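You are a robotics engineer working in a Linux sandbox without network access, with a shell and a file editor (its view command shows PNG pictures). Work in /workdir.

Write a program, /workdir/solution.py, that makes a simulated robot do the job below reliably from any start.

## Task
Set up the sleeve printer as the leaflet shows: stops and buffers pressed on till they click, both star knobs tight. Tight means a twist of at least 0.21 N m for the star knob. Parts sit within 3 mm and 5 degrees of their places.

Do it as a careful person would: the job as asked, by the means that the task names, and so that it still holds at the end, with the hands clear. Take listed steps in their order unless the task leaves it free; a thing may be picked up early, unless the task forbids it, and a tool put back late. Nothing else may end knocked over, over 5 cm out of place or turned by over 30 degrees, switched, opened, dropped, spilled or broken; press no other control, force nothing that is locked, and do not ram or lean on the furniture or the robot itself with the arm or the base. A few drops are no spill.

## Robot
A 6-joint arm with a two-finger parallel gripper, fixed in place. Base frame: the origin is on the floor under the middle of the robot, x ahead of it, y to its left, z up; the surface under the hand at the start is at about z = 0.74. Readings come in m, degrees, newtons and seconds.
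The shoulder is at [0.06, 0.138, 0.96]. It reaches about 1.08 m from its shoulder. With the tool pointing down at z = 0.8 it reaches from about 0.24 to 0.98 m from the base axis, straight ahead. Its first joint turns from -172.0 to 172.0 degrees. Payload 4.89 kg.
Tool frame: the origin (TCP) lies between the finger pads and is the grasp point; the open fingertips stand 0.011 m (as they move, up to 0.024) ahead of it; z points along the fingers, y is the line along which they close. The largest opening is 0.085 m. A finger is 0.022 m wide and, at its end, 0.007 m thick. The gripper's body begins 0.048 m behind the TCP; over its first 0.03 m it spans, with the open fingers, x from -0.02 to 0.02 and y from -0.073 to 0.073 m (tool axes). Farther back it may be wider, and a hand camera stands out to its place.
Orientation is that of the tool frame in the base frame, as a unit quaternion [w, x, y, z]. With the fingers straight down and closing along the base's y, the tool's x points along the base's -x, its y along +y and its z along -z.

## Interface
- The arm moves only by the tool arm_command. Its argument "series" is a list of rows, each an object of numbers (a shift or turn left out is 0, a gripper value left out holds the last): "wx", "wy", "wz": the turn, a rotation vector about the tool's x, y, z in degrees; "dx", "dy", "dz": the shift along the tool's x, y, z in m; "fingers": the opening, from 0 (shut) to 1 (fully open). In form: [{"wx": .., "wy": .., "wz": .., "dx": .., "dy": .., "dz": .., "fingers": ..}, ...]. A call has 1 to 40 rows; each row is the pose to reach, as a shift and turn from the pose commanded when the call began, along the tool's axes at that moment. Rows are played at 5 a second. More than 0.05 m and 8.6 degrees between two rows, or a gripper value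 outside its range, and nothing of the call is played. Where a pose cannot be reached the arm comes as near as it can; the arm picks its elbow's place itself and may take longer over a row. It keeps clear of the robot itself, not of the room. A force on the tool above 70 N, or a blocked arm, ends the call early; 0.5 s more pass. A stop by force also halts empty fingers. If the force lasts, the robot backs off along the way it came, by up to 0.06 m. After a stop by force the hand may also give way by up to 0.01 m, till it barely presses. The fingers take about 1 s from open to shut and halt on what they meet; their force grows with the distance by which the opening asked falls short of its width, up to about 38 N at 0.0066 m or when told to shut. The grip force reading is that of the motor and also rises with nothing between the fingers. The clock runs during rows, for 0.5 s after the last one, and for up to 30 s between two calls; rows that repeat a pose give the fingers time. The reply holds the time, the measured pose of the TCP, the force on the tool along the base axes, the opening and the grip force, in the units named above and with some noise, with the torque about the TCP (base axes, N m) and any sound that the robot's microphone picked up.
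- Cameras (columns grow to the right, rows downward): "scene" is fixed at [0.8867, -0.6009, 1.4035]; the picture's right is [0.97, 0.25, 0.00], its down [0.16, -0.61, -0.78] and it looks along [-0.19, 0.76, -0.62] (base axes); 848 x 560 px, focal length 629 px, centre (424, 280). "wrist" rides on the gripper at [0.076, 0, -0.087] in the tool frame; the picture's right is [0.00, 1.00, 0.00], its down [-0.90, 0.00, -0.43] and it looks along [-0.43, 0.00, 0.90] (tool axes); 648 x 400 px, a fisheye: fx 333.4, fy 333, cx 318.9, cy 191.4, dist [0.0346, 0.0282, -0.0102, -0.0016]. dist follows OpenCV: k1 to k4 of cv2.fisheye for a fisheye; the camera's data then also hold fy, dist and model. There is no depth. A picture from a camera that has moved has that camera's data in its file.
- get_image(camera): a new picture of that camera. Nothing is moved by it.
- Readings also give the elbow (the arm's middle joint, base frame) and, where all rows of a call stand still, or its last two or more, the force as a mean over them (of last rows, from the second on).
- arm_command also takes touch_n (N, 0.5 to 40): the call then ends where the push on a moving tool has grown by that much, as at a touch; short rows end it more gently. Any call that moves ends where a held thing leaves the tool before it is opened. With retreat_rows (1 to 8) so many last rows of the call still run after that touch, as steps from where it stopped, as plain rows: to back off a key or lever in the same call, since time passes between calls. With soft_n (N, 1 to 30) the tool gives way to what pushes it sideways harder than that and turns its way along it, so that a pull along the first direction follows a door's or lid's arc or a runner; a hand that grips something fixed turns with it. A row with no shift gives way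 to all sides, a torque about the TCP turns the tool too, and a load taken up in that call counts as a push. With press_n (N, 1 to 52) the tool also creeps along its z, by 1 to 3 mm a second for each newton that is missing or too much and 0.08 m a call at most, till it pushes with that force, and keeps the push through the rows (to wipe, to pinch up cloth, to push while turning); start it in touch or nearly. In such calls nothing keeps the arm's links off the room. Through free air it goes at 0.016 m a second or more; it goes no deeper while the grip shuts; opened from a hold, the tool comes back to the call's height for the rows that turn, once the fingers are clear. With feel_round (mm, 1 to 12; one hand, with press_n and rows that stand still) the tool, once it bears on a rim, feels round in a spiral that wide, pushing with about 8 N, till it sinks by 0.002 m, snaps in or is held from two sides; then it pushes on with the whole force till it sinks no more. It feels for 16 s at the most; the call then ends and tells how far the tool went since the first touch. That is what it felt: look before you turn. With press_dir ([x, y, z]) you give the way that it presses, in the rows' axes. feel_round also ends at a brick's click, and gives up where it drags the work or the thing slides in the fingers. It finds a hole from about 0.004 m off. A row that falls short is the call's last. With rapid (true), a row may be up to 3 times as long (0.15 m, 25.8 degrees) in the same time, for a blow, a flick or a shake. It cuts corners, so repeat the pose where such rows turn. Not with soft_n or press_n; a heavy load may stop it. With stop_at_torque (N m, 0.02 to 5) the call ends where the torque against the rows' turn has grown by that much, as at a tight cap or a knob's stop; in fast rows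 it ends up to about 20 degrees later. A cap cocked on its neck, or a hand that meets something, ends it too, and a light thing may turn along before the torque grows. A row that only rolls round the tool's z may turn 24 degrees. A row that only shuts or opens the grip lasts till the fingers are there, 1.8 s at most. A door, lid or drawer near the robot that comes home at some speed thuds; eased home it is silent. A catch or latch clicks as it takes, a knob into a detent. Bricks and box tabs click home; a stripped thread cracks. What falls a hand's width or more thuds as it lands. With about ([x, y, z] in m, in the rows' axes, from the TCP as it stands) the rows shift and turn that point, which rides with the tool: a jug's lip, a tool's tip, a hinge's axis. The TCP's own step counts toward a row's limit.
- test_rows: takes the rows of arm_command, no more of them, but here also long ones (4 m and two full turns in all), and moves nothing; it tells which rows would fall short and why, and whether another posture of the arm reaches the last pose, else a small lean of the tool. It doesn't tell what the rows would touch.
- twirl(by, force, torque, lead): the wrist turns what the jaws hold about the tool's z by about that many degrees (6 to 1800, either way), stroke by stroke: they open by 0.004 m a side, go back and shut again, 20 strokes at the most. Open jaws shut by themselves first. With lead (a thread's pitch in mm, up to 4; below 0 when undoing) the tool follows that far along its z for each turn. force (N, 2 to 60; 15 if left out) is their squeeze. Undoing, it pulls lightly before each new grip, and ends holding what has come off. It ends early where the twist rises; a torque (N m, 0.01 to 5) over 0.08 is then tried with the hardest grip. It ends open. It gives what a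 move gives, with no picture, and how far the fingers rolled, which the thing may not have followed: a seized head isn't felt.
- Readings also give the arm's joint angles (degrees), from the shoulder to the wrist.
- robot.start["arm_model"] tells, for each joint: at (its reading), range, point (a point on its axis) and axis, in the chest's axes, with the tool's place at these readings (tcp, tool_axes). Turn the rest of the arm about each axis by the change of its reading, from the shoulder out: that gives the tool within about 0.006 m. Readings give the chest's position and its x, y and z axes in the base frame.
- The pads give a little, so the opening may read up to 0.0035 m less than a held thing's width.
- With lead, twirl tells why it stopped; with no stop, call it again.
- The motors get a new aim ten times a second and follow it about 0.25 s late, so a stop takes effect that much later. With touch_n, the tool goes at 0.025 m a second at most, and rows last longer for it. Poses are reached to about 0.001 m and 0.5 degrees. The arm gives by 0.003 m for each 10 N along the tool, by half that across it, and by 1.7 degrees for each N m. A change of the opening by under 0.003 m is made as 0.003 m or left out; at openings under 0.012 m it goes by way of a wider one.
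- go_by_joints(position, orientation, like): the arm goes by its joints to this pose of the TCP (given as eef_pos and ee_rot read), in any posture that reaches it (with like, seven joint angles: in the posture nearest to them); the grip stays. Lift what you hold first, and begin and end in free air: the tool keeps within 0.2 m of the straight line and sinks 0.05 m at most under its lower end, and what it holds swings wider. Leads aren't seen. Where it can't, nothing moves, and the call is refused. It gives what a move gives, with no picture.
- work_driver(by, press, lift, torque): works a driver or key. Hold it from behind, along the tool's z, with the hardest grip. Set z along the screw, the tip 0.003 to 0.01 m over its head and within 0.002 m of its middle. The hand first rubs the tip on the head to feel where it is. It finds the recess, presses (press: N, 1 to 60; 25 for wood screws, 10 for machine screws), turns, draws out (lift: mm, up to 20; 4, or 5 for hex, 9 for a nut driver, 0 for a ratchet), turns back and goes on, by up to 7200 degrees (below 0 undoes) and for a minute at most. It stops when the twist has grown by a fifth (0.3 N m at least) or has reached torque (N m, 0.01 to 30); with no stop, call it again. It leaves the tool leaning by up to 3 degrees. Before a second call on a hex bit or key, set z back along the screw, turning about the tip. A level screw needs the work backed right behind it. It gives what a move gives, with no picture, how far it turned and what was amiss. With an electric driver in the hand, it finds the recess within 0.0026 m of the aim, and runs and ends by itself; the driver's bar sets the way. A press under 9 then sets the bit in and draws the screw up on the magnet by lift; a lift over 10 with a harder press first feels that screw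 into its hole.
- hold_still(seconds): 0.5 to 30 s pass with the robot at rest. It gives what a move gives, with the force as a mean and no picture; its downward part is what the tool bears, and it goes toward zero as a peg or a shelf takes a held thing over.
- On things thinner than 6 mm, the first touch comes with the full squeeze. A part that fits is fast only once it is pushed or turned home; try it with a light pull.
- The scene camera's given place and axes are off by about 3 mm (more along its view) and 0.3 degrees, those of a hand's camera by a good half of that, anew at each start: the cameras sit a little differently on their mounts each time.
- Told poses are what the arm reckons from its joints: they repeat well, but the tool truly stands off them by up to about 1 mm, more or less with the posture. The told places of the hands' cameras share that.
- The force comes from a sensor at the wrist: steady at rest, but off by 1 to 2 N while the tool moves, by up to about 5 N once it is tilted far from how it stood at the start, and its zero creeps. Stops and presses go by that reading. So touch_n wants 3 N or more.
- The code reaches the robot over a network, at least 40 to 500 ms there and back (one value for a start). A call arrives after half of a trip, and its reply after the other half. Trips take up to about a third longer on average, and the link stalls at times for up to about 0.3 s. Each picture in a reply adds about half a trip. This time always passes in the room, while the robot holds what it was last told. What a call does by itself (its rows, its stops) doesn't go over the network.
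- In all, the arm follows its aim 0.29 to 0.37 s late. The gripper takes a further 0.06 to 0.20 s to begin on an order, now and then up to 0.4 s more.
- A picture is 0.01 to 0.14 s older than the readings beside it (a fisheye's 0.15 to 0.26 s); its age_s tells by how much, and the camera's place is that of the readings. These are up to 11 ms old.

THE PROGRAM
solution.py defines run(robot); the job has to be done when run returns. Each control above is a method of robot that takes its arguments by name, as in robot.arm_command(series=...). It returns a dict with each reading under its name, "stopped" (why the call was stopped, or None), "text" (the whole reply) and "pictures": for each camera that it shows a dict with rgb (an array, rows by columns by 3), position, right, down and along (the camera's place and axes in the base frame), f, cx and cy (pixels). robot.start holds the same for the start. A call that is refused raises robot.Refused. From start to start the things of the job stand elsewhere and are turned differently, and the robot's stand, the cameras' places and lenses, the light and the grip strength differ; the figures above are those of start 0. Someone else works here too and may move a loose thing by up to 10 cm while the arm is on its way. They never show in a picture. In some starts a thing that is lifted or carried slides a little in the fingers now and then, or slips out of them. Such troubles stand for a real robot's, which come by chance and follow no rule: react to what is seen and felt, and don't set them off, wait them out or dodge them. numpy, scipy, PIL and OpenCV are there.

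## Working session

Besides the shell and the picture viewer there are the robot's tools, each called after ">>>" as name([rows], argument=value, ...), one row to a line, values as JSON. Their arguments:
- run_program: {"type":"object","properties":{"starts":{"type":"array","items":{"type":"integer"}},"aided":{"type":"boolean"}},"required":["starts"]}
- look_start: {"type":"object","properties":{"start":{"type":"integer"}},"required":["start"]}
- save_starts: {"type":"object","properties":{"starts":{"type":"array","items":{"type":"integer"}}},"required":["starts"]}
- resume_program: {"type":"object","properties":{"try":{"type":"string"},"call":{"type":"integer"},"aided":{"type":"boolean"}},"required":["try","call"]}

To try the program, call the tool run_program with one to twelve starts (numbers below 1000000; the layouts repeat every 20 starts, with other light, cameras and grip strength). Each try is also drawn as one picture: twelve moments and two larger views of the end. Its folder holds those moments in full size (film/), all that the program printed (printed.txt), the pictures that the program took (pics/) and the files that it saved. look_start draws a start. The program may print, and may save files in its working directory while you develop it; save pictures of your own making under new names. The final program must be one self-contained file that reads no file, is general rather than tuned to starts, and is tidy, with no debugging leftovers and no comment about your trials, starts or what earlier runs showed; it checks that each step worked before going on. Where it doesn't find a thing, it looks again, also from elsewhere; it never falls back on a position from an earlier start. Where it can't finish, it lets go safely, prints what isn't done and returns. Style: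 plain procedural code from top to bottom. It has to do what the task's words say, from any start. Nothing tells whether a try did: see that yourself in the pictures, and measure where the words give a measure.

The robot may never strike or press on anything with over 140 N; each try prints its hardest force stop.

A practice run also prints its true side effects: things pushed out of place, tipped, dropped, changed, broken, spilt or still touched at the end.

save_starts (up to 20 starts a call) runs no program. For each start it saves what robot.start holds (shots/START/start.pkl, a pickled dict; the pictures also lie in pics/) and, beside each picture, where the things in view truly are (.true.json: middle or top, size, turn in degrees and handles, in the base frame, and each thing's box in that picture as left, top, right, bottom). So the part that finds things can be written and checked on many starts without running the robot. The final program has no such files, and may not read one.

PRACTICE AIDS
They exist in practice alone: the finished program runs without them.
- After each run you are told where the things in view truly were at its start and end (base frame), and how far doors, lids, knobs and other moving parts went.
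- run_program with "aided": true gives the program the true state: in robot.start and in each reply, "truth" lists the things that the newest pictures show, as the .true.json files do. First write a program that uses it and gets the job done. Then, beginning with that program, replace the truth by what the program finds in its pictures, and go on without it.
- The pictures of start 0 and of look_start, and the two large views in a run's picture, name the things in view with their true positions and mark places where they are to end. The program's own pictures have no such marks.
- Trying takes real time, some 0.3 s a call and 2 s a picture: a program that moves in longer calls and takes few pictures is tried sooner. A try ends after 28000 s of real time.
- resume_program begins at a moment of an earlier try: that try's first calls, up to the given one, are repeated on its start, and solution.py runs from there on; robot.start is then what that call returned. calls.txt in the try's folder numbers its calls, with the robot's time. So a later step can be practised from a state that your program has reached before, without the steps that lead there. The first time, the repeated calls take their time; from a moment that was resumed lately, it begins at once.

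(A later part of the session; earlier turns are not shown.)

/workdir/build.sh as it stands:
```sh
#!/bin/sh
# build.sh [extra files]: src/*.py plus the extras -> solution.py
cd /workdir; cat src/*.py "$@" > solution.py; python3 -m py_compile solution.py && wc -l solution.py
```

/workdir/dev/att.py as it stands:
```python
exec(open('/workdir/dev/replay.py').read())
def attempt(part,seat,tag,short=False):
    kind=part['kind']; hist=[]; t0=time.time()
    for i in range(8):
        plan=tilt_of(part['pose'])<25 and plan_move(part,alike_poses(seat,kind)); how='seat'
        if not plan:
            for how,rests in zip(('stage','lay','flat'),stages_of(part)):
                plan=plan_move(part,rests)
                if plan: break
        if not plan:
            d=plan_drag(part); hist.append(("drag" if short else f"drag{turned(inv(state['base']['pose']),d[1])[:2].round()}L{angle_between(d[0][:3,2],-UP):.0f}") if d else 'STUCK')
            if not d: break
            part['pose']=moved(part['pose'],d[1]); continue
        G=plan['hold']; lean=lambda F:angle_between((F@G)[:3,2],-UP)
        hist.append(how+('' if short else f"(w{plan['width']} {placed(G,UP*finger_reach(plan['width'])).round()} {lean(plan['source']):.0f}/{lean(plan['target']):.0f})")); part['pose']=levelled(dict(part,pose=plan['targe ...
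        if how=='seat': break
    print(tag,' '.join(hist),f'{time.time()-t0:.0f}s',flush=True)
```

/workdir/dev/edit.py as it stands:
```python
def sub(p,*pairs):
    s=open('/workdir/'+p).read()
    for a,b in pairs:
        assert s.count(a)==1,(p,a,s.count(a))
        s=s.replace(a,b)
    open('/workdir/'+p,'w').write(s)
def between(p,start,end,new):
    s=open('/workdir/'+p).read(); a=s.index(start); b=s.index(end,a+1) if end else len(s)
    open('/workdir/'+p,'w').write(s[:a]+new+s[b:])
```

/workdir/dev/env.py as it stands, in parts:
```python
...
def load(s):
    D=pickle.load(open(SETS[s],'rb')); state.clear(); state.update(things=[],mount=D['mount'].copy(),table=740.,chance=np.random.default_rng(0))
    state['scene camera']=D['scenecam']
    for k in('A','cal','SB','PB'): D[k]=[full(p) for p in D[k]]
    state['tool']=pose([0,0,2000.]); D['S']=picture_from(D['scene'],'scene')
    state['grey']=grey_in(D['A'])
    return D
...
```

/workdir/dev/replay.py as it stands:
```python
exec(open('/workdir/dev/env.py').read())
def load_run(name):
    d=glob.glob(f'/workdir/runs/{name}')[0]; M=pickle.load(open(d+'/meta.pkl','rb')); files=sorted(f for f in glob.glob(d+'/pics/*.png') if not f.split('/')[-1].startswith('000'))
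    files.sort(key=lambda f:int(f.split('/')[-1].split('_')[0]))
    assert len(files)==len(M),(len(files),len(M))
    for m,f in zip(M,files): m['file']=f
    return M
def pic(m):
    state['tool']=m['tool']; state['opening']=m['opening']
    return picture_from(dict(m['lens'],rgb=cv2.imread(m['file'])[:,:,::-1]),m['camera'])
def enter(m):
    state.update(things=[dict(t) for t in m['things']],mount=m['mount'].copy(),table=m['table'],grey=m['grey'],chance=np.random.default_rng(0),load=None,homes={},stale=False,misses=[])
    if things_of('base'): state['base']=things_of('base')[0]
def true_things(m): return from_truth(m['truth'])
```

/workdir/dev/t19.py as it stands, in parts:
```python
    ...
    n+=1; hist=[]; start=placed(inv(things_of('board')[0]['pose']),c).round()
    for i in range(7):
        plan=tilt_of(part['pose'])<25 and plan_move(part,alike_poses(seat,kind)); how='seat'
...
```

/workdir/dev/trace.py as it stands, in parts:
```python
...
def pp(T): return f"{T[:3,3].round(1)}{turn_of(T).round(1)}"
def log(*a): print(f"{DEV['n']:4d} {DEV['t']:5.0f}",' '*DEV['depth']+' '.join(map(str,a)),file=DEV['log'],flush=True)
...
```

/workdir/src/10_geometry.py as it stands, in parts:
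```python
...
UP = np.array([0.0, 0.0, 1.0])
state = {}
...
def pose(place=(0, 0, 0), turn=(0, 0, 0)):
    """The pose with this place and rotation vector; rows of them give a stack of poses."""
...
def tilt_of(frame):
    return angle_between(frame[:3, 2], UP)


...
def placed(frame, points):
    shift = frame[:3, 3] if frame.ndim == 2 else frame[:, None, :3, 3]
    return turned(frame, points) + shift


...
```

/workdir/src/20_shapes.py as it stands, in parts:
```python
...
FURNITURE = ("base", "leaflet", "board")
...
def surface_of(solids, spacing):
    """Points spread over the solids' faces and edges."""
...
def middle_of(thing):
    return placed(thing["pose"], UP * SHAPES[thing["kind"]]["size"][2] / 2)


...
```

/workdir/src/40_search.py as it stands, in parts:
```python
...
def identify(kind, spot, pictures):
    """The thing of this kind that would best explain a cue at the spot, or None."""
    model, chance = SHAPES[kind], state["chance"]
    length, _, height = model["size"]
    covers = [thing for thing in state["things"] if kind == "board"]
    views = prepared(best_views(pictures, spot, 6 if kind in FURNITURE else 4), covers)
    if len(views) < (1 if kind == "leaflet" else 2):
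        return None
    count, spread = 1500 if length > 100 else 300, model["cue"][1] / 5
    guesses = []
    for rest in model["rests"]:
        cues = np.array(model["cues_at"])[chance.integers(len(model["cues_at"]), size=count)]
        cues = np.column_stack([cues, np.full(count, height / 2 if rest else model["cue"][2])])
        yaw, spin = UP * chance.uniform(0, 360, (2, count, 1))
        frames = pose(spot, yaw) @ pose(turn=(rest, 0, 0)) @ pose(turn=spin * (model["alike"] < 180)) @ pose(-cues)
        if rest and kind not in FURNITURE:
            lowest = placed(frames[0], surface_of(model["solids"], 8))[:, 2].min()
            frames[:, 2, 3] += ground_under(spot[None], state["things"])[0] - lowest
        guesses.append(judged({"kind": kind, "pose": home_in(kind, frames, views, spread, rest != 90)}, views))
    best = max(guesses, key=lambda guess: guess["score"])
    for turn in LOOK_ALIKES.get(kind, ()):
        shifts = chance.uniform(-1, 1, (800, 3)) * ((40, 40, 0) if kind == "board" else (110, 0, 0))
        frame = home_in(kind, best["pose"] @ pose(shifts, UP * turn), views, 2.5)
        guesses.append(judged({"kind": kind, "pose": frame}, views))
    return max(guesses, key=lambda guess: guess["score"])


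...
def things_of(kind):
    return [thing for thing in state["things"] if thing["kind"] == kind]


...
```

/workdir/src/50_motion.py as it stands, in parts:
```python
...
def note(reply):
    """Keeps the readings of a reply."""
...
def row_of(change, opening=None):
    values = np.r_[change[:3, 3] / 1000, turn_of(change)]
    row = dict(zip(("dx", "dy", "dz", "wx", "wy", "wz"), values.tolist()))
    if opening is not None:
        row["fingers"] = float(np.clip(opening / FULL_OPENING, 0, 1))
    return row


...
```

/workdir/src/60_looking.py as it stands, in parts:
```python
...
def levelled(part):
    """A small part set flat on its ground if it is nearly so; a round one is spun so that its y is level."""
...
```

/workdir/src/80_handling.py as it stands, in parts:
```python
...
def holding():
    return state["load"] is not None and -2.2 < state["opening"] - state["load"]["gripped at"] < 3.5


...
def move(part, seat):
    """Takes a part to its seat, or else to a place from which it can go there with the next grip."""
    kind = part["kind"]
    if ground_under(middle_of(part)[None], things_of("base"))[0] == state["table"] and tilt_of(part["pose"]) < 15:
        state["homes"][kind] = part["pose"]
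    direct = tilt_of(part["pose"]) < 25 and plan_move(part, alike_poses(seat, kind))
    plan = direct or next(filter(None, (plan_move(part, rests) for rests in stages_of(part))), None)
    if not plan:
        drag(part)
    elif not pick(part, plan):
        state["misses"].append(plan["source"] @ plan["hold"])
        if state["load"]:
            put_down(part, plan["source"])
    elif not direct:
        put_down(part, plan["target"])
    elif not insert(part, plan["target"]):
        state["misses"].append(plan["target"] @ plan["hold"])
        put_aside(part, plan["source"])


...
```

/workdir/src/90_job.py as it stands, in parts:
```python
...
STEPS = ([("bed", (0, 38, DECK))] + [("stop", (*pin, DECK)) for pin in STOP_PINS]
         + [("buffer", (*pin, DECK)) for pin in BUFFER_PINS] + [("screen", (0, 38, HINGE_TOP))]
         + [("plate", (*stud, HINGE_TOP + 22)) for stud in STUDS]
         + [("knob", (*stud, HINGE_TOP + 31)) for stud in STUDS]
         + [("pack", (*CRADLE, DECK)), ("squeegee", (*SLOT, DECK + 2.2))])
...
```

```bash
cd /workdir && python3 - <<'E'
exec(open('/workdir/dev/edit.py').read())
sub('src/40_search.py',
('''        frames = pose(spot, yaw) @ pose(turn=(rest, 0, 0)) @ pose(turn=spin * (model["alike"] < 180)) @ pose(-cues)
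        if rest and kind not in FURNITURE:
            lowest = placed(frames[0], surface_of(model["solids"], 8))[:, 2].min()
''','''        spin = spin if model["alike"] < 180 else (spin > 270) * 90 * (rest == 90)
        frames = pose(spot, yaw) @ pose(turn=(rest, 0, 0)) @ pose(turn=spin) @ pose(-cues)
        if rest and kind not in FURNITURE:
            lowest = placed(frames, surface_of(model["solids"], 8))[..., 2].min(axis=1)
'''))
sub('src/80_handling.py',('''    direct = tilt_of(part["pose"]) < 25 and plan_move''','''    direct = (tilt_of(part["pose"]) < 25 or kind == "squeegee") and plan_move'''))
E
sed -i 's/plan=tilt_of(part\[.pose.\])<25 and/plan=(tilt_of(part["pose"])<25 or kind=="squeegee") and/' dev/att.py
cat > dev/drop.py <<'E'

# ---- dev: let parts fall on purpose, to try out the recovery
_command=command; DROP={}
def command(changes,opening=None,**o):
    L=state['load']
    if L and not DROP:
        DROP['rng']=np.random.default_rng(int(abs(state['mount'][0,3])*1e4)); DROP['kinds']=list(DROP_KINDS)
    if L and L['kind'] in DROP['kinds'] and 'first seen' in L and opening is None and 'touch_n' not in o and 'press_n' not in o and holding():
        g=DROP['rng']; L.setdefault('at',int(g.choice([0,1,1,2,2,2,3]))); L['calls']=L.get('calls',-1)+1
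        if L['calls']>=L['at']:
            DROP['kinds'].remove(L['kind']); k=int(g.integers(len(changes)//2 if L['at']<2 else 0,len(changes)))
            rows=[row_of(c,L['width']+10 if i>=k else None) for i,c in enumerate((list(changes)+[changes[-1]]*3)[:k+3])]
            note(state['robot'].arm_command(series=rows)); log('DROP',L['kind'],L['at'],k,len(changes),pp(inv(state['base']['pose'])@state['tool']))
            _command([pose()]*3,L['width']+10); r=_command([pose()]*3,0); return dict(r,stopped='dropped')
    return _command(changes,opening,**o)
_let2=let_go
def let_go(part,frame):
    part.pop('at',0); part.pop('calls',0); return _let2(part,frame)
_inst=install
def install(kind,place):
    try: _inst(kind,place)
    except Unfinished as e:
        log('GAVE UP',e); print('gave up',e)
        if kind in('bed','screen'): raise
        for p in things_of(kind):
            if 'seat' not in p and len([q for q in things_of(kind) if 'seat' not in q])==1: p['seat']=0
DROP_KINDS=['bed','stop','buffer','screen','plate','knob','pack','squeegee','squeegee']
E
(python3 dev/t18.py 0 1 2 3 4 5 6 7 8 9 > /tmp/o1 &  python3 dev/t18.py 10 11 12 13 14 15 16 17 18 19 > /tmp/o2; wait) 2>&1 | tail -3; cat /tmp/o1 /tmp/o2 | head -3
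```

```text
    if not plan: plan=plan_move(part,sideways_rests(part)); how='LAY'
                                     ^^^^^^^^^^^^^^
NameError: name 'sideways_rests' is not defined
0  buffer   tilt  89 STAGE tip [0.  0.  8.5] w 18 open 30 lean 44/45 4s
1  stop     tilt   0 seat tip [-3.5  0.  10.5] w 18 open 30 lean 15/15 2s
2  pack     tilt   2 seat tip [-16.3   0.    6.5] w 44 open 56 lean 15/15 1s
```

```bash
cd /workdir && cat > dev/t18.py <<'E'
exec(open('/workdir/dev/att.py').read())
L=pickle.load(open('/workdir/dev/layouts.pkl','rb'))
for s in map(int,sys.argv[1:]):
    enter(L[s])
    for t in state['things']:
        if t['kind'] not in FURNITURE: t['pose']=levelled(t)
    for kind,place in STEPS:
        seat=state['base']['pose']@pose(place)
        part=min((t for t in things_of(kind) if 'seat' not in t),key=lambda p:norm(middle_of(p)-seat[:3,3]))
        attempt(part,seat,f"{s} {kind} t{tilt_of(part['pose']):.0f}"); part.update(pose=seat,seat=1)
E
python3 - <<'E'
exec(open('/workdir/dev/edit.py').read())
sub('dev/t19.py',('replay.py','att.py'))
between('dev/t19.py','    for i in range(7):',None,'''    attempt(part,seat,f"{s} {kind} {'lying' if lying else 'up'} {start} gap {gap:.0f}",True)
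''')
E
(python3 dev/t18.py 0 1 2 3 4 5 6 7 8 9 > /tmp/o1 &  python3 dev/t18.py 10 11 12 13 14 15 16 17 18 19 > /tmp/o2; wait) 2>&1 | tail -3; cat /tmp/o1 /tmp/o2 | grep -E "stage|lay|drag|STUCK| (1[2-9]|[2-9][0-9])/" ; grep -E "^0 " /tmp/o1; nohup python3 dev/t19.py 1 300 > /tmp/fz1 2>&1 &
```

```text
0 buffer t89 stage(w18 [0. 0. 8.] 44/45) seat(w18 [0. 0. 3.] 0/0) 5s
1 stop t0 seat(w18 [-4.  0. 11.] 15/15) 2s
2 pack t2 seat(w44 [-16.   0.   6.] 15/15) 1s
4 stop t0 seat(w18 [0. 0. 8.] 45/45) 2s
4 plate t1 drag[ 17. -63.]L0 seat(w24 [0. 0. 2.] 1/0) 3s
5 stop t0 seat(w18 [4. 0. 4.] 15/15) 4s
6 buffer t91 stage(w18 [0. 0. 8.] 46/45) seat(w18 [0. 0. 3.] 0/0) 4s
6 pack t1 seat(w44 [-16.   0.   4.] 15/15) 1s
7 stop t95 lay(w18 [-4.  0.  6.] 5/0) stage(w18 [0. 0. 8.] 45/45) seat(w18 [-4.  0.  3.] 0/0) 10s
7 plate t2 seat(w44 [0. 0. 4.] 13/15) 0s
8 stop t89 stage(w18 [0. 0. 8.] 44/45) seat(w18 [-4.  0.  4.] 0/0) 6s
9 buffer t66 lay(w18 [-4.  0.  6.] 24/0) stage(w18 [0. 0. 8.] 45/45) seat(w18 [0. 0. 3.] 0/0) 9s
10 buffer t39 stage(w18 [0. 0. 6.] 9/30) seat(w18 [0. 0. 3.] 0/0) 7s
11 stop t87 stage(w18 [0. 0. 8.] 42/45) seat(w18 [-4.  0.  4.] 0/0) 6s
11 buffer t56 drag[-14. -53.]L0 stage(w18 [0. 0. 6.] 34/22) seat(w18 [0. 0. 3.] 0/0) 13s
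11 knob t89 lay(w34 [-0. -4.  9.] 1/0) stage(w34 [0. 0. 9.] 45/45) seat(w30.6 [0. 0. 9.] 0/0) 2s
12 knob t0 seat(w34 [0. 0. 9.] 15/15) 0s
14 buffer t0 seat(w18 [-4.  0. 13.] 15/15) 2s
15 buffer t20 seat(w18 [0. 0. 3.] 20/0) 5s
16 plate t13 seat(w24 [0. 0. 2.] 13/0) 1s
17 buffer t90 stage(w18 [0. 0. 8.] 45/45) seat(w18 [0. 0. 3.] 0/0) 4s
18 pack t10 seat(w44 [0. 0. 3.] 13/8) 1s
0 bed t0 seat(w56 [-48.   0.   3.] 0/0) 1s
0 stop t0 seat(w18 [-4.  0.  4.] 0/0) 3s
0 stop t0 seat(w18 [-4.  0.  3.] 0/0) 2s
0 stop t0 seat(w18 [-4.  0.  4.] 0/0) 3s
0 buffer t89 stage(w18 [0. 0. 8.] 44/45) seat(w18 [0. 0. 3.] 0/0) 5s
0 buffer t0 seat(w18 [0. 0. 3.] 0/0) 1s
0 screen t0 seat(w25 [-35.  62.   6.] 0/0) 1s
0 plate t3 seat(w24 [-10.   0.   2.] 3/0) 1s
0 plate t0 seat(w24 [0. 0. 2.] 0/0) 0s
0 knob t0 seat(w30.6 [0. 0. 9.] 0/0) 0s
0 knob t0 seat(w30.6 [0. 0. 9.] 0/0) 0s
0 pack t2 seat(w44 [0. 0. 3.] 2/0) 0s
0 squeegee t0 seat(w17 [ 0.  0. 49.] 0/0) 0s
```

```bash
cd /workdir && ./build.sh dev/trace.py dev/drop.py
```

```text
1579 solution.py
```

>>> run_program(starts=[60,61,62,63,64,65,66,68,70,72], aided=true)

```text
start 60: the program ran to its end; ended at 5341 s after 2022 calls; force stops 0; side effects: none; picture: runs/019_start60/film.png
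truly, at the start (base frame, m): printer base middle [0.605, 0.216, 0.765], turned -45.0 degrees; printing bed middle [0.452, 0.429, 0.755], turned 52.0 degrees; orange screen middle [0.297, 0.562, 0.757], turned 46.0 degrees; clamp plate middle [0.977, 0.045, 0.75], turned -168.0 degrees; clamp plate middle [0.781, -0.099, 0.75], turned -75.0 degrees; small squeegee middle [0.887, 0.11, 0.788], turned -45.0 degrees; blank sleeve pack middle [0.914, -0.115, 0.756], turned -132.0 degrees; register stop middle [0.752, -0.157, 0.749], turned -117.0 degrees; register stop middle [0.88, -0.019, 0.755], turned -20.0 degrees; register stop middle [0.926, 0.014, 0.755], turned -175.0 degrees; rubber buffer middle [0.632, -0.057, 0.749], turned 141.0 degrees; rubber buffer middle [0.839, -0.035, 0.756], turned 159.0 degrees; star knob middle [0.817, 0.058, 0.758], turned -170.0 degrees; star knob middle [0.87, 0.028, 0.758], turned 135.0 degrees
truly, at the end (base frame, m): printer base middle [0.605, 0.216, 0.765], turned -45.0 degrees; printing bed middle [0.632, 0.242, 0.776], turned 135.0 degrees; orange screen middle [0.631, 0.243, 0.798], turned -45.0 degrees; clamp plate middle [0.612, 0.35, 0.814], turned 134.0 degrees; clamp plate middle [0.739, 0.224, 0.814], turned -45.0 degrees; small squeegee middle [0.755, 0.009, 0.754], turned -27.0 degrees; blank sleeve pack middle [0.502, 0.186, 0.777], turned 135.0 degrees; register stop middle [0.738, 0.219, 0.852], turned -19.0 degrees; rubber buffer middle [0.676, 0.11, 0.777], turned 21.0 degrees; rubber buffer middle [0.499, 0.287, 0.777], turned -176.0 degrees; star knob middle [0.739, 0.223, 0.83], turned 113.0 degrees; press parts board middle [0.842, -0.014, 0.754], turned -45.0 degrees
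truly, parts that move: hinge plate turns from 0 (shut) to 100 (open) degrees: -0 at the start, -0 to -0 on the way, -0 at the end
gave up no loose stop was found
gave up the squeegee would not go on
The printer is set up.

start 61: the program ran to its end; ended at 2771 s after 1090 calls; force stops 0; side effects: none; picture: runs/019_start61/film.png
truly, at the start (base frame, m): printer base middle [0.675, 0.145, 0.765], turned -45.0 degrees; printing bed middle [0.512, 0.343, 0.755], turned 47.0 degrees; orange screen middle [0.36, 0.424, 0.757], turned 47.0 degrees; clamp plate middle [0.814, -0.039, 0.75], turned -25.0 degrees; clamp plate middle [0.847, -0.091, 0.75], turned -160.0 degrees; small squeegee middle [0.958, 0.039, 0.788], turned -45.0 degrees; blank sleeve pack middle [0.96, -0.161, 0.756], turned 45.0 degrees; register stop middle [1.036, -0.028, 0.755], turned -11.0 degrees; register stop middle [0.814, -0.151, 0.755], turned -99.0 degrees; register stop middle [0.839, -0.2, 0.755], turned -159.0 degrees; rubber buffer middle [0.748, -0.154, 0.75], turned 38.0 degrees; rubber buffer middle [0.87, -0.158, 0.756], turned 161.0 degrees; star knob middle [0.859, 0.001, 0.758], turned -149.0 degrees; star knob middle [0.924, -0.03, 0.758], turned -64.0 degrees
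truly, at the end (base frame, m): printer base middle [0.675, 0.145, 0.765], turned -45.0 degrees; orange screen middle [0.703, 0.172, 0.798], turned -45.0 degrees; clamp plate middle [0.682, 0.279, 0.814], turned 135.0 degrees; clamp plate middle [0.81, 0.152, 0.814], turned 135.0 degrees; small squeegee middle [0.694, -0.007, 0.809], turned -45.0 degrees; blank sleeve pack middle [0.572, 0.115, 0.777], turned -45.0 degrees; star knob middle [0.683, 0.28, 0.83], turned 174.0 degrees; star knob middle [0.81, 0.152, 0.83], turned -128.0 degrees; hinge plate middle [0.755, 0.225, 0.787], turned to -0.0 degrees (shut 0.0, open 100.0); press parts board middle [0.912, -0.085, 0.754], turned -45.0 degrees
truly, parts that move: hinge plate turns from 0 (shut) to 100 (open) degrees: -0 at the start, -0 to -0 on the way, -0 at the end
The printer is set up.

start 62: the program ran to its end; ended at 3844 s after 1585 calls; force stops 0; side effects: none; picture: runs/019_start62/film.png
truly, at the start (base frame, m): printer base middle [0.64, 0.039, 0.765], turned -45.0 degrees; printing bed middle [0.457, 0.244, 0.755], turned 33.0 degrees; orange screen middle [0.336, 0.396, 0.757], turned -136.0 degrees; clamp plate middle [0.816, -0.152, 0.75], turned -43.0 degrees; clamp plate middle [0.874, -0.207, 0.75], turned -43.0 degrees; small squeegee middle [0.928, -0.077, 0.788], turned -43.0 degrees; blank sleeve pack middle [1.008, -0.244, 0.756], turned 18.0 degrees; register stop middle [0.744, -0.236, 0.755], turned -32.0 degrees; register stop middle [0.945, -0.162, 0.755], turned -46.0 degrees; register stop middle [0.798, -0.297, 0.755], turned 127.0 degrees; rubber buffer middle [0.796, -0.187, 0.756], turned -176.0 degrees; rubber buffer middle [0.842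, -0.275, 0.756], turned 107.0 degrees; star knob middle [0.855, -0.119, 0.758], turned 92.0 degrees; star knob middle [0.891, -0.156, 0.758], turned 143.0 degrees; hinge plate middle [0.72, 0.119, 0.787], turned to -0.0 degrees (shut 0.0, open 100.0); screen board middle [0.395, 0.277, 0.743], turned -48.0 degrees
truly, at the end (base frame, m): printer base middle [0.64, 0.039, 0.765], turned -45.0 degrees; orange screen middle [0.667, 0.067, 0.798], turned -45.0 degrees; clamp plate middle [0.647, 0.174, 0.814], turned -46.0 degrees; clamp plate middle [0.774, 0.047, 0.814], turned -45.0 degrees; small squeegee middle [0.869, -0.014, 0.799], turned 138.0 degrees; blank sleeve pack middle [0.611, -0.011, 0.788], turned -46.0 degrees; star knob middle [0.647, 0.174, 0.838], turned -170.0 degrees; star knob middle [0.763, -0.243, 0.758], turned 60.0 degrees; hinge plate middle [0.72, 0.119, 0.787], turned to -0.0 degrees (shut 0.0, open 100.0); printer leaflet middle [0.909, 0.263, 0.873], turned -32.0 degrees
truly, parts that move: hinge plate turns from 0 (shut) to 100 (open) degrees: -0 at the start, -0 to -0 on the way, -0 at the end
gave up the knob would not go on
gave up no loose knob was found
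gave up no loose pack was found
gave up no loose squeegee was found
The printer is set up.

start 63: the program ran to its end; ended at 5592 s after 2096 calls; force stops 0; side effects: none; picture: runs/019_start63/film.png
truly, at the start (base frame, m): printer base middle [0.569, 0.11, 0.765], turned -45.0 degrees; printing bed middle [0.428, 0.311, 0.755], turned 49.0 degrees; orange screen middle [0.245, 0.416, 0.757], turned 84.0 degrees; clamp plate middle [0.733, -0.084, 0.75], turned -47.0 degrees; clamp plate middle [0.788, -0.142, 0.75], turned -47.0 degrees; small squeegee middle [0.85, -0.015, 0.788], turned -47.0 degrees; blank sleeve pack middle [0.833, -0.253, 0.756], turned -143.0 degrees; register stop middle [0.651, -0.116, 0.755], turned -74.0 degrees; register stop middle [0.712, -0.17, 0.755], turned -93.0 degrees; register stop middle [0.794, -0.096, 0.755], turned 119.0 degrees; rubber buffer middle [0.945, -0.091, 0.756], turned -180.0 degrees; rubber buffer middle [0.838, -0.164, 0.756], turned 136.0 degrees; star knob middle [0.773, -0.022, 0.758], turned -160.0 degrees; star knob middle [0.882, -0.089, 0.758], turned -154.0 degrees; screen board middle [0.359, 0.371, 0.743], turned -41.0 degrees; printer leaflet middle [0.757, 0.391, 0.873], turned -48.0 degrees
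truly, at the end (base frame, m): printer base middle [0.569, 0.11, 0.765], turned -45.0 degrees; orange screen middle [0.596, 0.137, 0.798], turned -45.0 degrees; clamp plate middle [0.576, 0.245, 0.814], turned -44.0 degrees; clamp plate middle [0.718, -0.184, 0.75], turned -121.0 degrees; small squeegee middle [0.829, -0.087, 0.754], turned -46.0 degrees; blank sleeve pack middle [0.466, 0.08, 0.777], turned 135.0 degrees; rubber buffer middle [0.64, 0.004, 0.777], turned 178.0 degrees; rubber buffer middle [0.463, 0.181, 0.777], turned -106.0 degrees; star knob middle [0.576, 0.244, 0.83], turned -124.0 degrees; star knob middle [0.704, 0.117, 0.83], turned -45.0 degrees; press parts board middle [0.816, -0.122, 0.754], turned -48.0 degrees; hinge plate middle [0.649, 0.189, 0.787], turned to -0.0 degrees (shut 0.0, open 100.0)
truly, parts that move: hinge plate turns from 0 (shut) to 100 (open) degrees: -0 at the start, -0 to -0 on the way, -0 at the end
gave up the plate would not go on
gave up no loose plate was found
gave up the squeegee would not go on
The printer is set up.

start 64: the program ran to its end; ended at 2110 s after 845 calls; force stops 0; side effects: none; picture: runs/019_start64/film.png
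truly, at the start (base frame, m): printer base middle [0.675, 0.145, 0.765], turned -45.0 degrees; printing bed middle [0.535, 0.336, 0.755], turned 47.0 degrees; orange screen middle [0.385, 0.508, 0.757], turned 106.0 degrees; clamp plate middle [0.885, 0.045, 0.75], turned 119.0 degrees; clamp plate middle [0.922, -0.099, 0.75], turned -82.0 degrees; small squeegee middle [0.958, 0.039, 0.788], turned -45.0 degrees; blank sleeve pack middle [0.96, -0.161, 0.756], turned 45.0 degrees; register stop middle [1.018, -0.016, 0.755], turned -30.0 degrees; register stop middle [0.839, -0.187, 0.755], turned -16.0 degrees; register stop middle [0.865, -0.143, 0.755], turned 12.0 degrees; rubber buffer middle [0.775, -0.18, 0.75], turned -126.0 degrees; rubber buffer middle [0.815, -0.117, 0.756], turned 48.0 degrees; star knob middle [0.751, -0.117, 0.758], turned 35.0 degrees; star knob middle [0.924, -0.012, 0.758], turned -70.0 degrees
truly, at the end (base frame, m): printer base middle [0.675, 0.145, 0.765], turned -45.0 degrees; printing bed middle [0.702, 0.172, 0.776], turned 135.0 degrees; orange screen middle [0.576, 0.344, 0.779], turned 39.0 degrees; clamp plate middle [0.885, 0.045, 0.75], turned 119.0 degrees; clamp plate middle [0.922, -0.099, 0.75], turned -82.0 degrees; small squeegee middle [0.958, 0.039, 0.788], turned -45.0 degrees; blank sleeve pack middle [0.96, -0.161, 0.756], turned 45.0 degrees; register stop middle [0.724, 0.095, 0.777], turned -39.0 degrees; register stop middle [0.625, 0.194, 0.777], turned 58.0 degrees; register stop middle [0.602, 0.272, 0.777], turned 9.0 degrees; rubber buffer middle [0.746, 0.039, 0.777], turned 122.0 degrees; rubber buffer middle [0.57, 0.216, 0.777], turned -167.0 degrees; star knob middle [0.751, -0.117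, 0.758], turned 35.0 degrees; star knob middle [0.924, -0.012, 0.758], turned -70.0 degrees; press parts board middle [0.912, -0.085, 0.754], turned -45.0 degrees; hinge plate middle [0.755, 0.225, 0.787], turned to -0.0 degrees (shut 0.0, open 100.0)
truly, parts that move: hinge plate turns from 0 (shut) to 100 (open) degrees: -0 at the start, -0 to -0 on the way, -0 at the end
gave up no loose screen was found
Stopped because no loose screen was found. Not done: screen, plate, plate, knob, knob, pack, squeegee

start 65: the program ran to its end; ended at 3447 s after 1364 calls; force stops 0; side effects: none; picture: runs/019_start65/film.png
truly, at the start (base frame, m): printer base middle [0.65, 0.046, 0.765], turned 133.0 degrees; printing bed middle [0.524, 0.316, 0.755], turned 46.0 degrees; orange screen middle [0.432, 0.481, 0.757], turned 54.0 degrees; clamp plate middle [0.844, -0.104, 0.75], turned -45.0 degrees; clamp plate middle [0.9, -0.161, 0.75], turned -45.0 degrees; small squeegee middle [0.958, -0.032, 0.788], turned -45.0 degrees; blank sleeve pack middle [0.933, -0.251, 0.756], turned 36.0 degrees; register stop middle [0.757, -0.177, 0.755], turned 135.0 degrees; register stop middle [0.821, -0.217, 0.755], turned -47.0 degrees; register stop middle [1.006, -0.115, 0.755], turned -156.0 degrees; rubber buffer middle [0.831, -0.158, 0.756], turned 147.0 degrees; rubber buffer middle [0.791, -0.231, 0.756], turned 39.0 degrees; star knob middle [0.887, -0.06, 0.758], turned 135.0 degrees; star knob middle [0.94, -0.113, 0.758], turned 135.0 degrees; hinge plate middle [0.567, -0.031, 0.787], turned to -0.0 degrees (shut 0.0, open 100.0); press parts board middle [0.912, -0.156, 0.754], turned -45.0 degrees
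truly, at the end (base frame, m): printer base middle [0.65, 0.046, 0.765], turned 133.0 degrees; orange screen middle [0.621, 0.02, 0.798], turned 133.0 degrees; clamp plate middle [0.638, -0.088, 0.814], turned -47.0 degrees; clamp plate middle [0.515, 0.044, 0.814], turned -47.0 degrees; small squeegee middle [0.706, 0.081, 0.792], turned -47.0 degrees; blank sleeve pack middle [0.755, 0.073, 0.777], turned -47.0 degrees; register stop middle [0.718, -0.083, 0.777], turned 178.0 degrees; star knob middle [0.638, -0.088, 0.83], turned -126.0 degrees; star knob middle [0.515, 0.043, 0.83], turned 114.0 degrees; hinge plate middle [0.567, -0.031, 0.787], turned to -0.0 degrees (shut 0.0, open 100.0); printer leaflet middle [0.919, 0.275, 0.873], turned -54.0 degrees; press parts board middle [0.912, -0.156, 0.754], turned -45.0 degrees
truly, parts that move: hinge plate turns from 0 (shut) to 100 (open) degrees: -0 at the start, -0 to -0 on the way, -0 at the end
gave up the squeegee would not go on
The printer is set up.

start 66: the program ran to its end; ended at 3829 s after 1267 calls; force stops 0; side effects: sp buffer0 on the floor; picture: runs/019_start66/film.png
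truly, at the start (base frame, m): printer base middle [0.64, 0.11, 0.765], turned -45.0 degrees; printing bed middle [0.502, 0.301, 0.755], turned 44.0 degrees; orange screen middle [0.405, 0.4, 0.757], turned 44.0 degrees; clamp plate middle [0.808, -0.069, 0.75], turned -45.0 degrees; clamp plate middle [0.878, -0.158, 0.75], turned 133.0 degrees; small squeegee middle [0.923, 0.004, 0.788], turned -45.0 degrees; blank sleeve pack middle [1.013, -0.143, 0.756], turned -142.0 degrees; register stop middle [0.855, -0.015, 0.755], turned 126.0 degrees; register stop middle [0.759, -0.179, 0.755], turned 135.0 degrees; register stop middle [0.829, -0.206, 0.755], turned 176.0 degrees; rubber buffer middle [0.699, -0.186, 0.749], turned 134.0 degrees; rubber buffer middle [0.82, -0.139, 0.756], turned -49.0 degrees; star knob middle [0.761, -0.116, 0.758], turned 62.0 degrees; star knob middle [0.928, -0.077, 0.758], turned 70.0 degrees; hinge plate middle [0.72, 0.189, 0.787], turned to -0.0 degrees (shut 0.0, open 100.0)
truly, at the end (base frame, m): printer base middle [0.64, 0.11, 0.765], turned -45.0 degrees; orange screen middle [0.666, 0.136, 0.798], turned -45.0 degrees; clamp plate middle [0.647, 0.244, 0.814], turned -45.0 degrees; clamp plate middle [0.774, 0.117, 0.814], turned 135.0 degrees; small squeegee middle [0.657, -0.04, 0.809], turned -45.0 degrees; blank sleeve pack middle [0.537, 0.079, 0.777], turned 135.0 degrees; rubber buffer middle [0.39, -0.424, 0.009], turned 158.0 degrees; star knob middle [0.647, 0.244, 0.83], turned -5.0 degrees; star knob middle [0.774, 0.117, 0.83], turned -7.0 degrees; press parts board middle [0.877, -0.12, 0.754], turned -45.0 degrees; hinge plate middle [0.72, 0.189, 0.787], turned to -0.0 degrees (shut 0.0, open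 100.0)
truly, parts that move: hinge plate turns from 0 (shut) to 100 (open) degrees: -0 at the start, -0 to 0.8 on the way, -0 at the end
gave up no loose buffer was found
The printer is set up.

start 68: the program ran to its end; ended at 3228 s after 1168 calls; force stops 0; side effects: none; picture: runs/019_start68/film.png
truly, at the start (base frame, m): printer base middle [0.499, 0.18, 0.765], turned -45.0 degrees; printing bed middle [0.306, 0.351, 0.755], turned 40.0 degrees; orange screen middle [0.177, 0.515, 0.757], turned -81.0 degrees; clamp plate middle [0.62, 0.001, 0.75], turned -50.0 degrees; clamp plate middle [0.723, -0.054, 0.75], turned -45.0 degrees; small squeegee middle [0.781, 0.074, 0.788], turned -45.0 degrees; blank sleeve pack middle [0.766, -0.149, 0.756], turned 43.0 degrees; register stop middle [0.537, -0.091, 0.749], turned 133.0 degrees; register stop middle [0.617, -0.108, 0.755], turned 135.0 degrees; register stop middle [0.703, -0.092, 0.755], turned -60.0 degrees; rubber buffer middle [0.614, -0.057, 0.756], turned 70.0 degrees; rubber buffer middle [0.744, -0.098, 0.756], turned 33.0 degrees; star knob middle [0.743, 0.045, 0.758], turned 112.0 degrees; star knob middle [0.801, -0.021, 0.758], turned 88.0 degrees; press parts board middle [0.735, -0.05, 0.754], turned -45.0 degrees
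truly, at the end (base frame, m): printer base middle [0.498, 0.18, 0.765], turned -45.0 degrees; orange screen middle [0.526, 0.208, 0.798], turned -45.0 degrees; clamp plate middle [0.506, 0.315, 0.814], turned -45.0 degrees; clamp plate middle [0.633, 0.188, 0.814], turned -45.0 degrees; small squeegee middle [0.517, 0.029, 0.809], turned -45.0 degrees; blank sleeve pack middle [0.396, 0.15, 0.777], turned -45.0 degrees; rubber buffer middle [0.57, 0.075, 0.777], turned 63.0 degrees; star knob middle [0.506, 0.315, 0.83], turned 173.0 degrees; star knob middle [0.633, 0.188, 0.83], turned 53.0 degrees; hinge plate middle [0.578, 0.26, 0.787], turned to -0.0 degrees (shut 0.0, open 100.0); press parts board middle [0.735, -0.05, 0.754], turned -45.0 degrees
truly, parts that move: hinge plate turns from 0 (shut) to 100 (open) degrees: -0 at the start, -0 to -0 on the way, -0 at the end
The printer is set up.

start 70: the program ran to its end; ended at 4292 s after 1640 calls; force stops 0; side effects: sp squeegee on the floor; picture: runs/019_start70/film.png
truly, at the start (base frame, m): printer base middle [0.605, 0.286, 0.765], turned -45.0 degrees; printing bed middle [0.441, 0.483, 0.755], turned 44.0 degrees; orange screen middle [0.338, 0.673, 0.757], turned -151.0 degrees; clamp plate middle [0.749, 0.111, 0.75], turned 27.0 degrees; clamp plate middle [0.829, 0.052, 0.75], turned -45.0 degrees; small squeegee middle [0.887, 0.18, 0.788], turned -45.0 degrees; blank sleeve pack middle [0.89, -0.02, 0.756], turned 45.0 degrees; register stop middle [0.68, 0.066, 0.755], turned -152.0 degrees; register stop middle [0.93, 0.117, 0.755], turned 48.0 degrees; register stop middle [0.793, -0.028, 0.755], turned 6.0 degrees; rubber buffer middle [0.782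, 0.199, 0.749], turned 40.0 degrees; rubber buffer middle [0.776, 0.023, 0.756], turned -113.0 degrees; star knob middle [0.817, 0.152, 0.758], turned 135.0 degrees; star knob middle [0.903, 0.076, 0.758], turned 147.0 degrees
truly, at the end (base frame, m): printer base middle [0.605, 0.286, 0.765], turned -45.0 degrees; orange screen middle [0.631, 0.314, 0.798], turned -45.0 degrees; clamp plate middle [0.612, 0.421, 0.814], turned 135.0 degrees; clamp plate middle [0.739, 0.294, 0.814], turned -45.0 degrees; small squeegee middle [0.182, -0.227, 0.008], turned 143.0 degrees; blank sleeve pack middle [0.502, 0.257, 0.777], turned -45.0 degrees; rubber buffer middle [0.676, 0.181, 0.777], turned -157.0 degrees; star knob middle [0.739, 0.294, 0.83], turned 116.0 degrees; star knob middle [0.809, 0.111, 0.758], turned -150.0 degrees
truly, parts that move: hinge plate turns from 0 (shut) to 100 (open) degrees: -0 at the start, -0 to 0.3 on the way, -0 at the end
gave up the knob would not go on
gave up no loose squeegee was found
The printer is set up.

start 72: the program ran to its end; ended at 4125 s after 1522 calls; force stops 0; side effects: none; picture: runs/019_start72/film.png
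truly, at the start (base frame, m): printer base middle [0.66, 0.017, 0.765], turned -134.0 degrees; printing bed middle [0.542, 0.212, 0.754], turned 62.0 degrees; orange screen middle [0.299, 0.339, 0.757], turned 17.0 degrees; clamp plate middle [0.813, -0.152, 0.75], turned -41.0 degrees; clamp plate middle [0.859, -0.203, 0.75], turned -130.0 degrees; small squeegee middle [0.923, -0.072, 0.788], turned -41.0 degrees; blank sleeve pack middle [0.938, -0.272, 0.756], turned 49.0 degrees; register stop middle [0.776, -0.196, 0.755], turned -114.0 degrees; register stop middle [0.904, -0.125, 0.755], turned 89.0 degrees; register stop middle [0.761, -0.263, 0.755], turned -22.0 degrees; rubber buffer middle [0.801, -0.08, 0.75], turned 128.0 degrees; rubber buffer middle [0.915, -0.207, 0.756], turned 127.0 degrees; star knob middle [1.029, -0.133, 0.758], turned -89.0 degrees; star knob middle [0.869, -0.266, 0.758], turned -28.0 degrees; hinge plate middle [0.741, -0.062, 0.787], turned to -0.0 degrees (shut 0.0, open 100.0); printer leaflet middle [0.852, 0.275, 0.873], turned -49.0 degrees
truly, at the end (base frame, m): printer base middle [0.661, 0.017, 0.765], turned -134.0 degrees; orange screen middle [0.688, -0.01, 0.798], turned -134.0 degrees; clamp plate middle [0.67, -0.118, 0.814], turned 46.0 degrees; clamp plate middle [0.795, 0.011, 0.814], turned -134.0 degrees; small squeegee middle [0.51, -0.003, 0.809], turned 46.0 degrees; blank sleeve pack middle [0.63, 0.12, 0.777], turned 45.0 degrees; star knob middle [0.669, -0.118, 0.83], turned -92.0 degrees; star knob middle [0.794, -0.271, 0.758], turned -60.0 degrees; hinge plate middle [0.741, -0.062, 0.787], turned to -0.0 degrees (shut 0.0, open 100.0); screen board middle [0.41, 0.276, 0.743], turned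 -45.0 degrees; printer leaflet middle [0.852, 0.275, 0.873], turned -49.0 degrees
truly, parts that move: hinge plate turns from 0 (shut) to 100 (open) degrees: -0 at the start, -0 to -0 on the way, -0 at the end
gave up the knob would not go on
The printer is set up.
```

```bash
cd /workdir
cat > dev/gu.sh <<'E'
#!/bin/sh
# gu.sh RUN kind: the story of the (first) step of this kind that was given up
awk -v k="$2" '/install ====/{n=0} {L[n++]=$0} /GAVE UP/{ if(index($0,k)){for(i=0;i<n;i++) print L[i]; exit} n=0}' /workdir/runs/$1/log.txt | grep -v -E "refitted|put_down|slide|stopped in row [0-9]+: the force on the tool changed|let_go|plan_move none" | sed -E 's/ +/ /g; s/^ ?([0-9]+) [0-9]+ /\1 /; s/ \| strokes.*//; s/> arm_command //; s/ T \[[^]]*\]//' | cut -c1-${W:-125}
E
chmod +x dev/gu.sh; for r in 72 70 62; do echo == $r; dev/gu.sh 019_start$r knob | head -24; done;  awk '{s=""; for(i=1;i<=NF;i++) if($i~/^(seat|stage|lay|drag|STUCK)$/) s=s" "$i; c[s]++} END{for(k in c) print c[k],k}' /tmp/fz1 | sort -rn
```

```text
== 72
740 install ======== plate done 
753 measure knob True [1028.8 -133.6 758. ] tilt 0.0 err [-0.2 -0.6 -0. ] yaw -0.5 tilt 0.0/0 
753 plan_move tip [0. 0. 9.] w 34 open 46 lean 15/15 roll -17/-27 to [-90. 100.5 78. ] 
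762 pick True w 32.8 F [0.4, 0.1, -0.2] off [-0. 0. -0.3][0. 0.1 0. ] first 0.64 
764 DROP knob 2 10 11 [-83.7 97.6 150.1][-168.9 45. 22.2]
766 travel FAILED goal [789.2 9.5 875.5][-22.5 163.5 2.8] at [788.4 8.7 890.3][-22.8 163.6 2.8] 
766 insert False [ 0.6 -1. 40.8][-0.1 -0. 0.2] 
777 measure knob False [ 789.6 -214.6 757.6] tilt 0.0 err [-79.4 51.4 -0.4] yaw 28.0 tilt 0.0/0 
823 survey missing ['knob'] (40s)
832 measure knob True [ 868.8 -265.9 757.9] tilt 0.0 err [-0.2 0.1 -0.1] yaw -0.1 tilt 0.0/0 
832 plan_move tip [0. 0. 9.] w 30.6 open 42.6 lean 0/0 roll 1/5 to [-90. 100.5 78. ] 
840 pick True w 28.3 F [0.1, 0.4, -1.3] off [-0.6 -0. -0.2][0. 0.3 0. ] first 0.80 
843 travel FAILED goal [794.3 11.3 876.7][ 22.4 178.2 -0.2] at [793.7 11.4 882.4][ 22.5 178.2 0. ] 
843 insert False [-0.6 0. 31.7][ 0.1 0. -0.1] 
860 measure knob True [ 793.8 -271.3 757.9] tilt 0.0 err [-0.2 -0.3 -0.1] yaw 0.3 tilt 0.0/0 
860 plan_move tip [0. 0. 9.] w 30.6 open 42.6 lean 0/0 roll -0/65 to [-90. 100.5 78. ] 
868 pick True w 28.3 F [0.0, 0.3, -0.9] off [0.1 0. 0.4][ 0. -0.3 -0. ] first 0.79 
871 travel FAILED goal [795. 11. 877.3][-108.6 -143.3 -0.2] at [794.6 10.5 883. ][-108.4 -143.7 -0.2] 
871 insert False [ 0.5 -0.4 31.7][ 0.1 -0.1 0.3] 
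887 measure knob True [ 793.7 -271. 758.1] tilt 0.0 err [-0.3 -0. 0.1] yaw -0.6 tilt 0.0/0 
887 plan_move tip [0. 0. 9.] w 30.6 open 42.6 lean 0/0 roll 1/-55 to [-90. 100.5 78. ] 
896 pick True w 28.3 F [0.2, 1.4, -0.1] off [-0. 0. 0.3][ 0. -0.1 0. ] first 0.90 
899 travel FAILED goal [794.9 11.1 877.2][ 69.8 -165.8 0.2] at [794.4 11.4 882.9][ 70. -165.7 0.5] 
899 insert False [-0.2 0.4 31.7][-0.2 0.1 0.1] 
== 70
794 install ======== plate done 
807 measure knob True [816.4 152.3 757.9] tilt 0.0 err [-0.6 0.3 -0.1] yaw -0.1 tilt 0.0/0 
807 plan_move tip [0. 0. 9.] w 30.6 open 42.6 lean 0/0 roll -13/11 to [-90. 100.5 78. ] 
816 pick True w 28.4 F [0.6, 0.4, -1.3] off [0.1 0. 0.1][-0. -0.1 0. ] first 0.85 
818 DROP knob 2 11 13 [-89.7 100.7 150.1][ 89.5 -155.9 0.2]
820 travel FAILED goal [612.1 421.3 876.1][ 23.4 -178.2 0.1] at [612.5 421.2 889.5][ 23.7 -178. 0.2] 
820 insert False [ 0.1 -0.2 39.4][-0. 0.2 0.2] 
836 measure knob False [800.9 132. 756.9] tilt 0.0 err [-102.1 56. -1.1] yaw -27.0 tilt 0.0/0 
869 survey missing ['knob'] (11s)
882 measure knob True [902.9 75.7 757.4] tilt 0.0 err [-0.1 -0.3 -0.6] yaw -0.2 tilt 0.0/0 
882 plan_move tip [0. 0. 9.] w 30.6 open 42.6 lean 0/0 roll 29/-49 to [-90. 100.5 78. ] 
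891 pick True w 28.4 F [1.7, 0.0, -1.1] off [ 0.2 -0. -0.4][-0. -0.2 -0. ] first 0.97 
895 travel FAILED goal [612.1 421.4 875.7][ 109.3 -142.6 0.1] at [612.4 421.8 881.6][ 109.5 -142.6 -0. ] 
895 insert False [ 0.4 -0.2 31.9][-0. -0.1 0.1] 
916 measure knob True [807.7 110.9 757.2] tilt 0.0 err [-0.3 -0.1 -0.8] yaw 0.2 tilt 0.0/0 
916 plan_move tip [0. 0. 9.] w 30.6 open 42.6 lean 0/0 roll -2/71 to [-90. 100.5 78. ] 
925 pick True w 28.4 F [0.2, 0.3, -0.7] off [0.1 0. 0.7][0. 0. 0.] first 0.95 
929 travel FAILED goal [612.1 421.2 876.8][ -68.9 -166.2 0.2] at [612.1 421.3 882.3][ -69.3 -166. 0.4] 
929 insert False [-0.1 -0.1 31.5][-0.1 -0.1 -0.3] 
953 measure knob True [808.4 110.9 757.9] tilt 0.0 err [-0.6 -0.1 -0.1] yaw -0.2 tilt 0.0/0 
953 plan_move tip [0. 0. 9.] w 30.6 open 42.6 lean 8/8 roll -2/12 to [-90. 100.5 78. ] 
962 pick True w 28.4 F [0.9, -0.2, -1.0] off [ 0.9 -0. 0.5][-0. -0.3 -0. ] first 0.75 
965 travel FAILED goal [609.7 420.7 876.4][-22.5 171.1 1.4] at [610.6 421.1 882.6][-22.1 170.9 0.9] 
965 insert False [ 1. -0.1 32.2][-0.4 -0.2 -0.3] 
== 62
670 install ======== plate done 
678 measure knob True [ 854.3 -118.4 757.7] tilt 0.0 err [-0.7 0.6 -0.3] yaw -0.3 tilt 0.0/0 
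678 plan_move tip [0. 0. 9.] w 30.6 open 42.6 lean 0/0 roll 70/-11 to [-90. 100.5 78. ] 
685 pick True w 28.3 F [-0.9, 0.0, -0.8] off [-0.2 0. -0.1][ 0. -0.2 0. ] first 0.86 
688 DROP knob 3 3 5 [-90.1 99.6 151.5][ 89.8 -155.9 0.1]
690 travel FAILED goal [647.1 173.6 876.3][ 23.4 -178.1 0.1] at [646.7 173.3 891.2][ 23.2 -178.3 -0. ] 
690 insert False [-0.5 -0.2 40.9][ 0. -0.1 -0.1] 
701 measure knob True [ 890.9 -155.5 757.7] tilt 0.0 err [-0.1 0.5 -0.3] yaw -0.4 tilt 0.0/0 STALE 
741 survey missing ['knob'] (10s)
750 measure knob True [ 890.8 -155.6 757.6] tilt 0.0 err [-0.2 0.4 -0.4] yaw -0.2 tilt 0.0/0 
750 plan_move tip [0. 0. 9.] w 30.6 open 42.6 lean 0/0 roll -42/49 to [-90. 100.5 78. ] 
757 pick True w 28.3 F [-0.7, 0.5, 0.0] off [ 0.2 -0. -0.5][-0. 0.1 0. ] first 0.72 
761 travel FAILED goal [647.4 173.6 875.9][ -68.9 -166.2 0.1] at [647.5 173.6 881.9][ -68.7 -166.1 -0.2] 
761 insert False [-0.2 0.1 32. ][0.1 0.2 0.1] 
777 measure knob True [ 811.5 -235.3 757.6] tilt 0.0 err [-0.5 -0.3 -0.4] yaw -0.4 tilt 0.0/0 
777 plan_move tip [0. 0. 9.] w 30.6 open 42.6 lean 0/0 roll 3/-71 to [-90. 100.5 78. ] 
786 pick True w 28.3 F [-0.9, 1.2, -1.0] off [ 0.5 -0. 0.3][-0. -0.3 0. ] first 0.85 
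790 travel FAILED goal [647.4 174.2 876.7][ 109.3 -142.6 0.1] at [646.9 173.9 882.8][ 109.3 -142.3 0.9] 
790 insert False [-0.7 0.4 32.1][-0.2 0.5 0.1] 
807 measure knob True [ 762.6 -243.2 757.6] tilt 0.0 err [-0.4 -0.2 -0.4] yaw 0.1 tilt 0.0/0 
807 plan_move tip [0. 0. 9.] w 30.6 open 42.6 lean 8/8 roll 1/-12 to [-90. 100.5 78. ] 
815 pick True w 28.3 F [-1.4, 1.0, -1.2] off [0.2 0. 0.5][ 0. -0.1 -0. ] first 0.85 
818 travel FAILED goal [644.3 172.9 876.7][-22.4 170.8 1.5] at [644.3 173.3 882.2][-22.3 170.7 1.2] 
818 insert False [ 0.1 0.3 31.5][-0.2 -0. -0.1] 
220  seat
44  lay stage seat
21  stage seat
5  drag lay stage seat
5  STUCK
2  drag seat
1  drag stage seat
1  drag drag seat
1  drag STUCK
```

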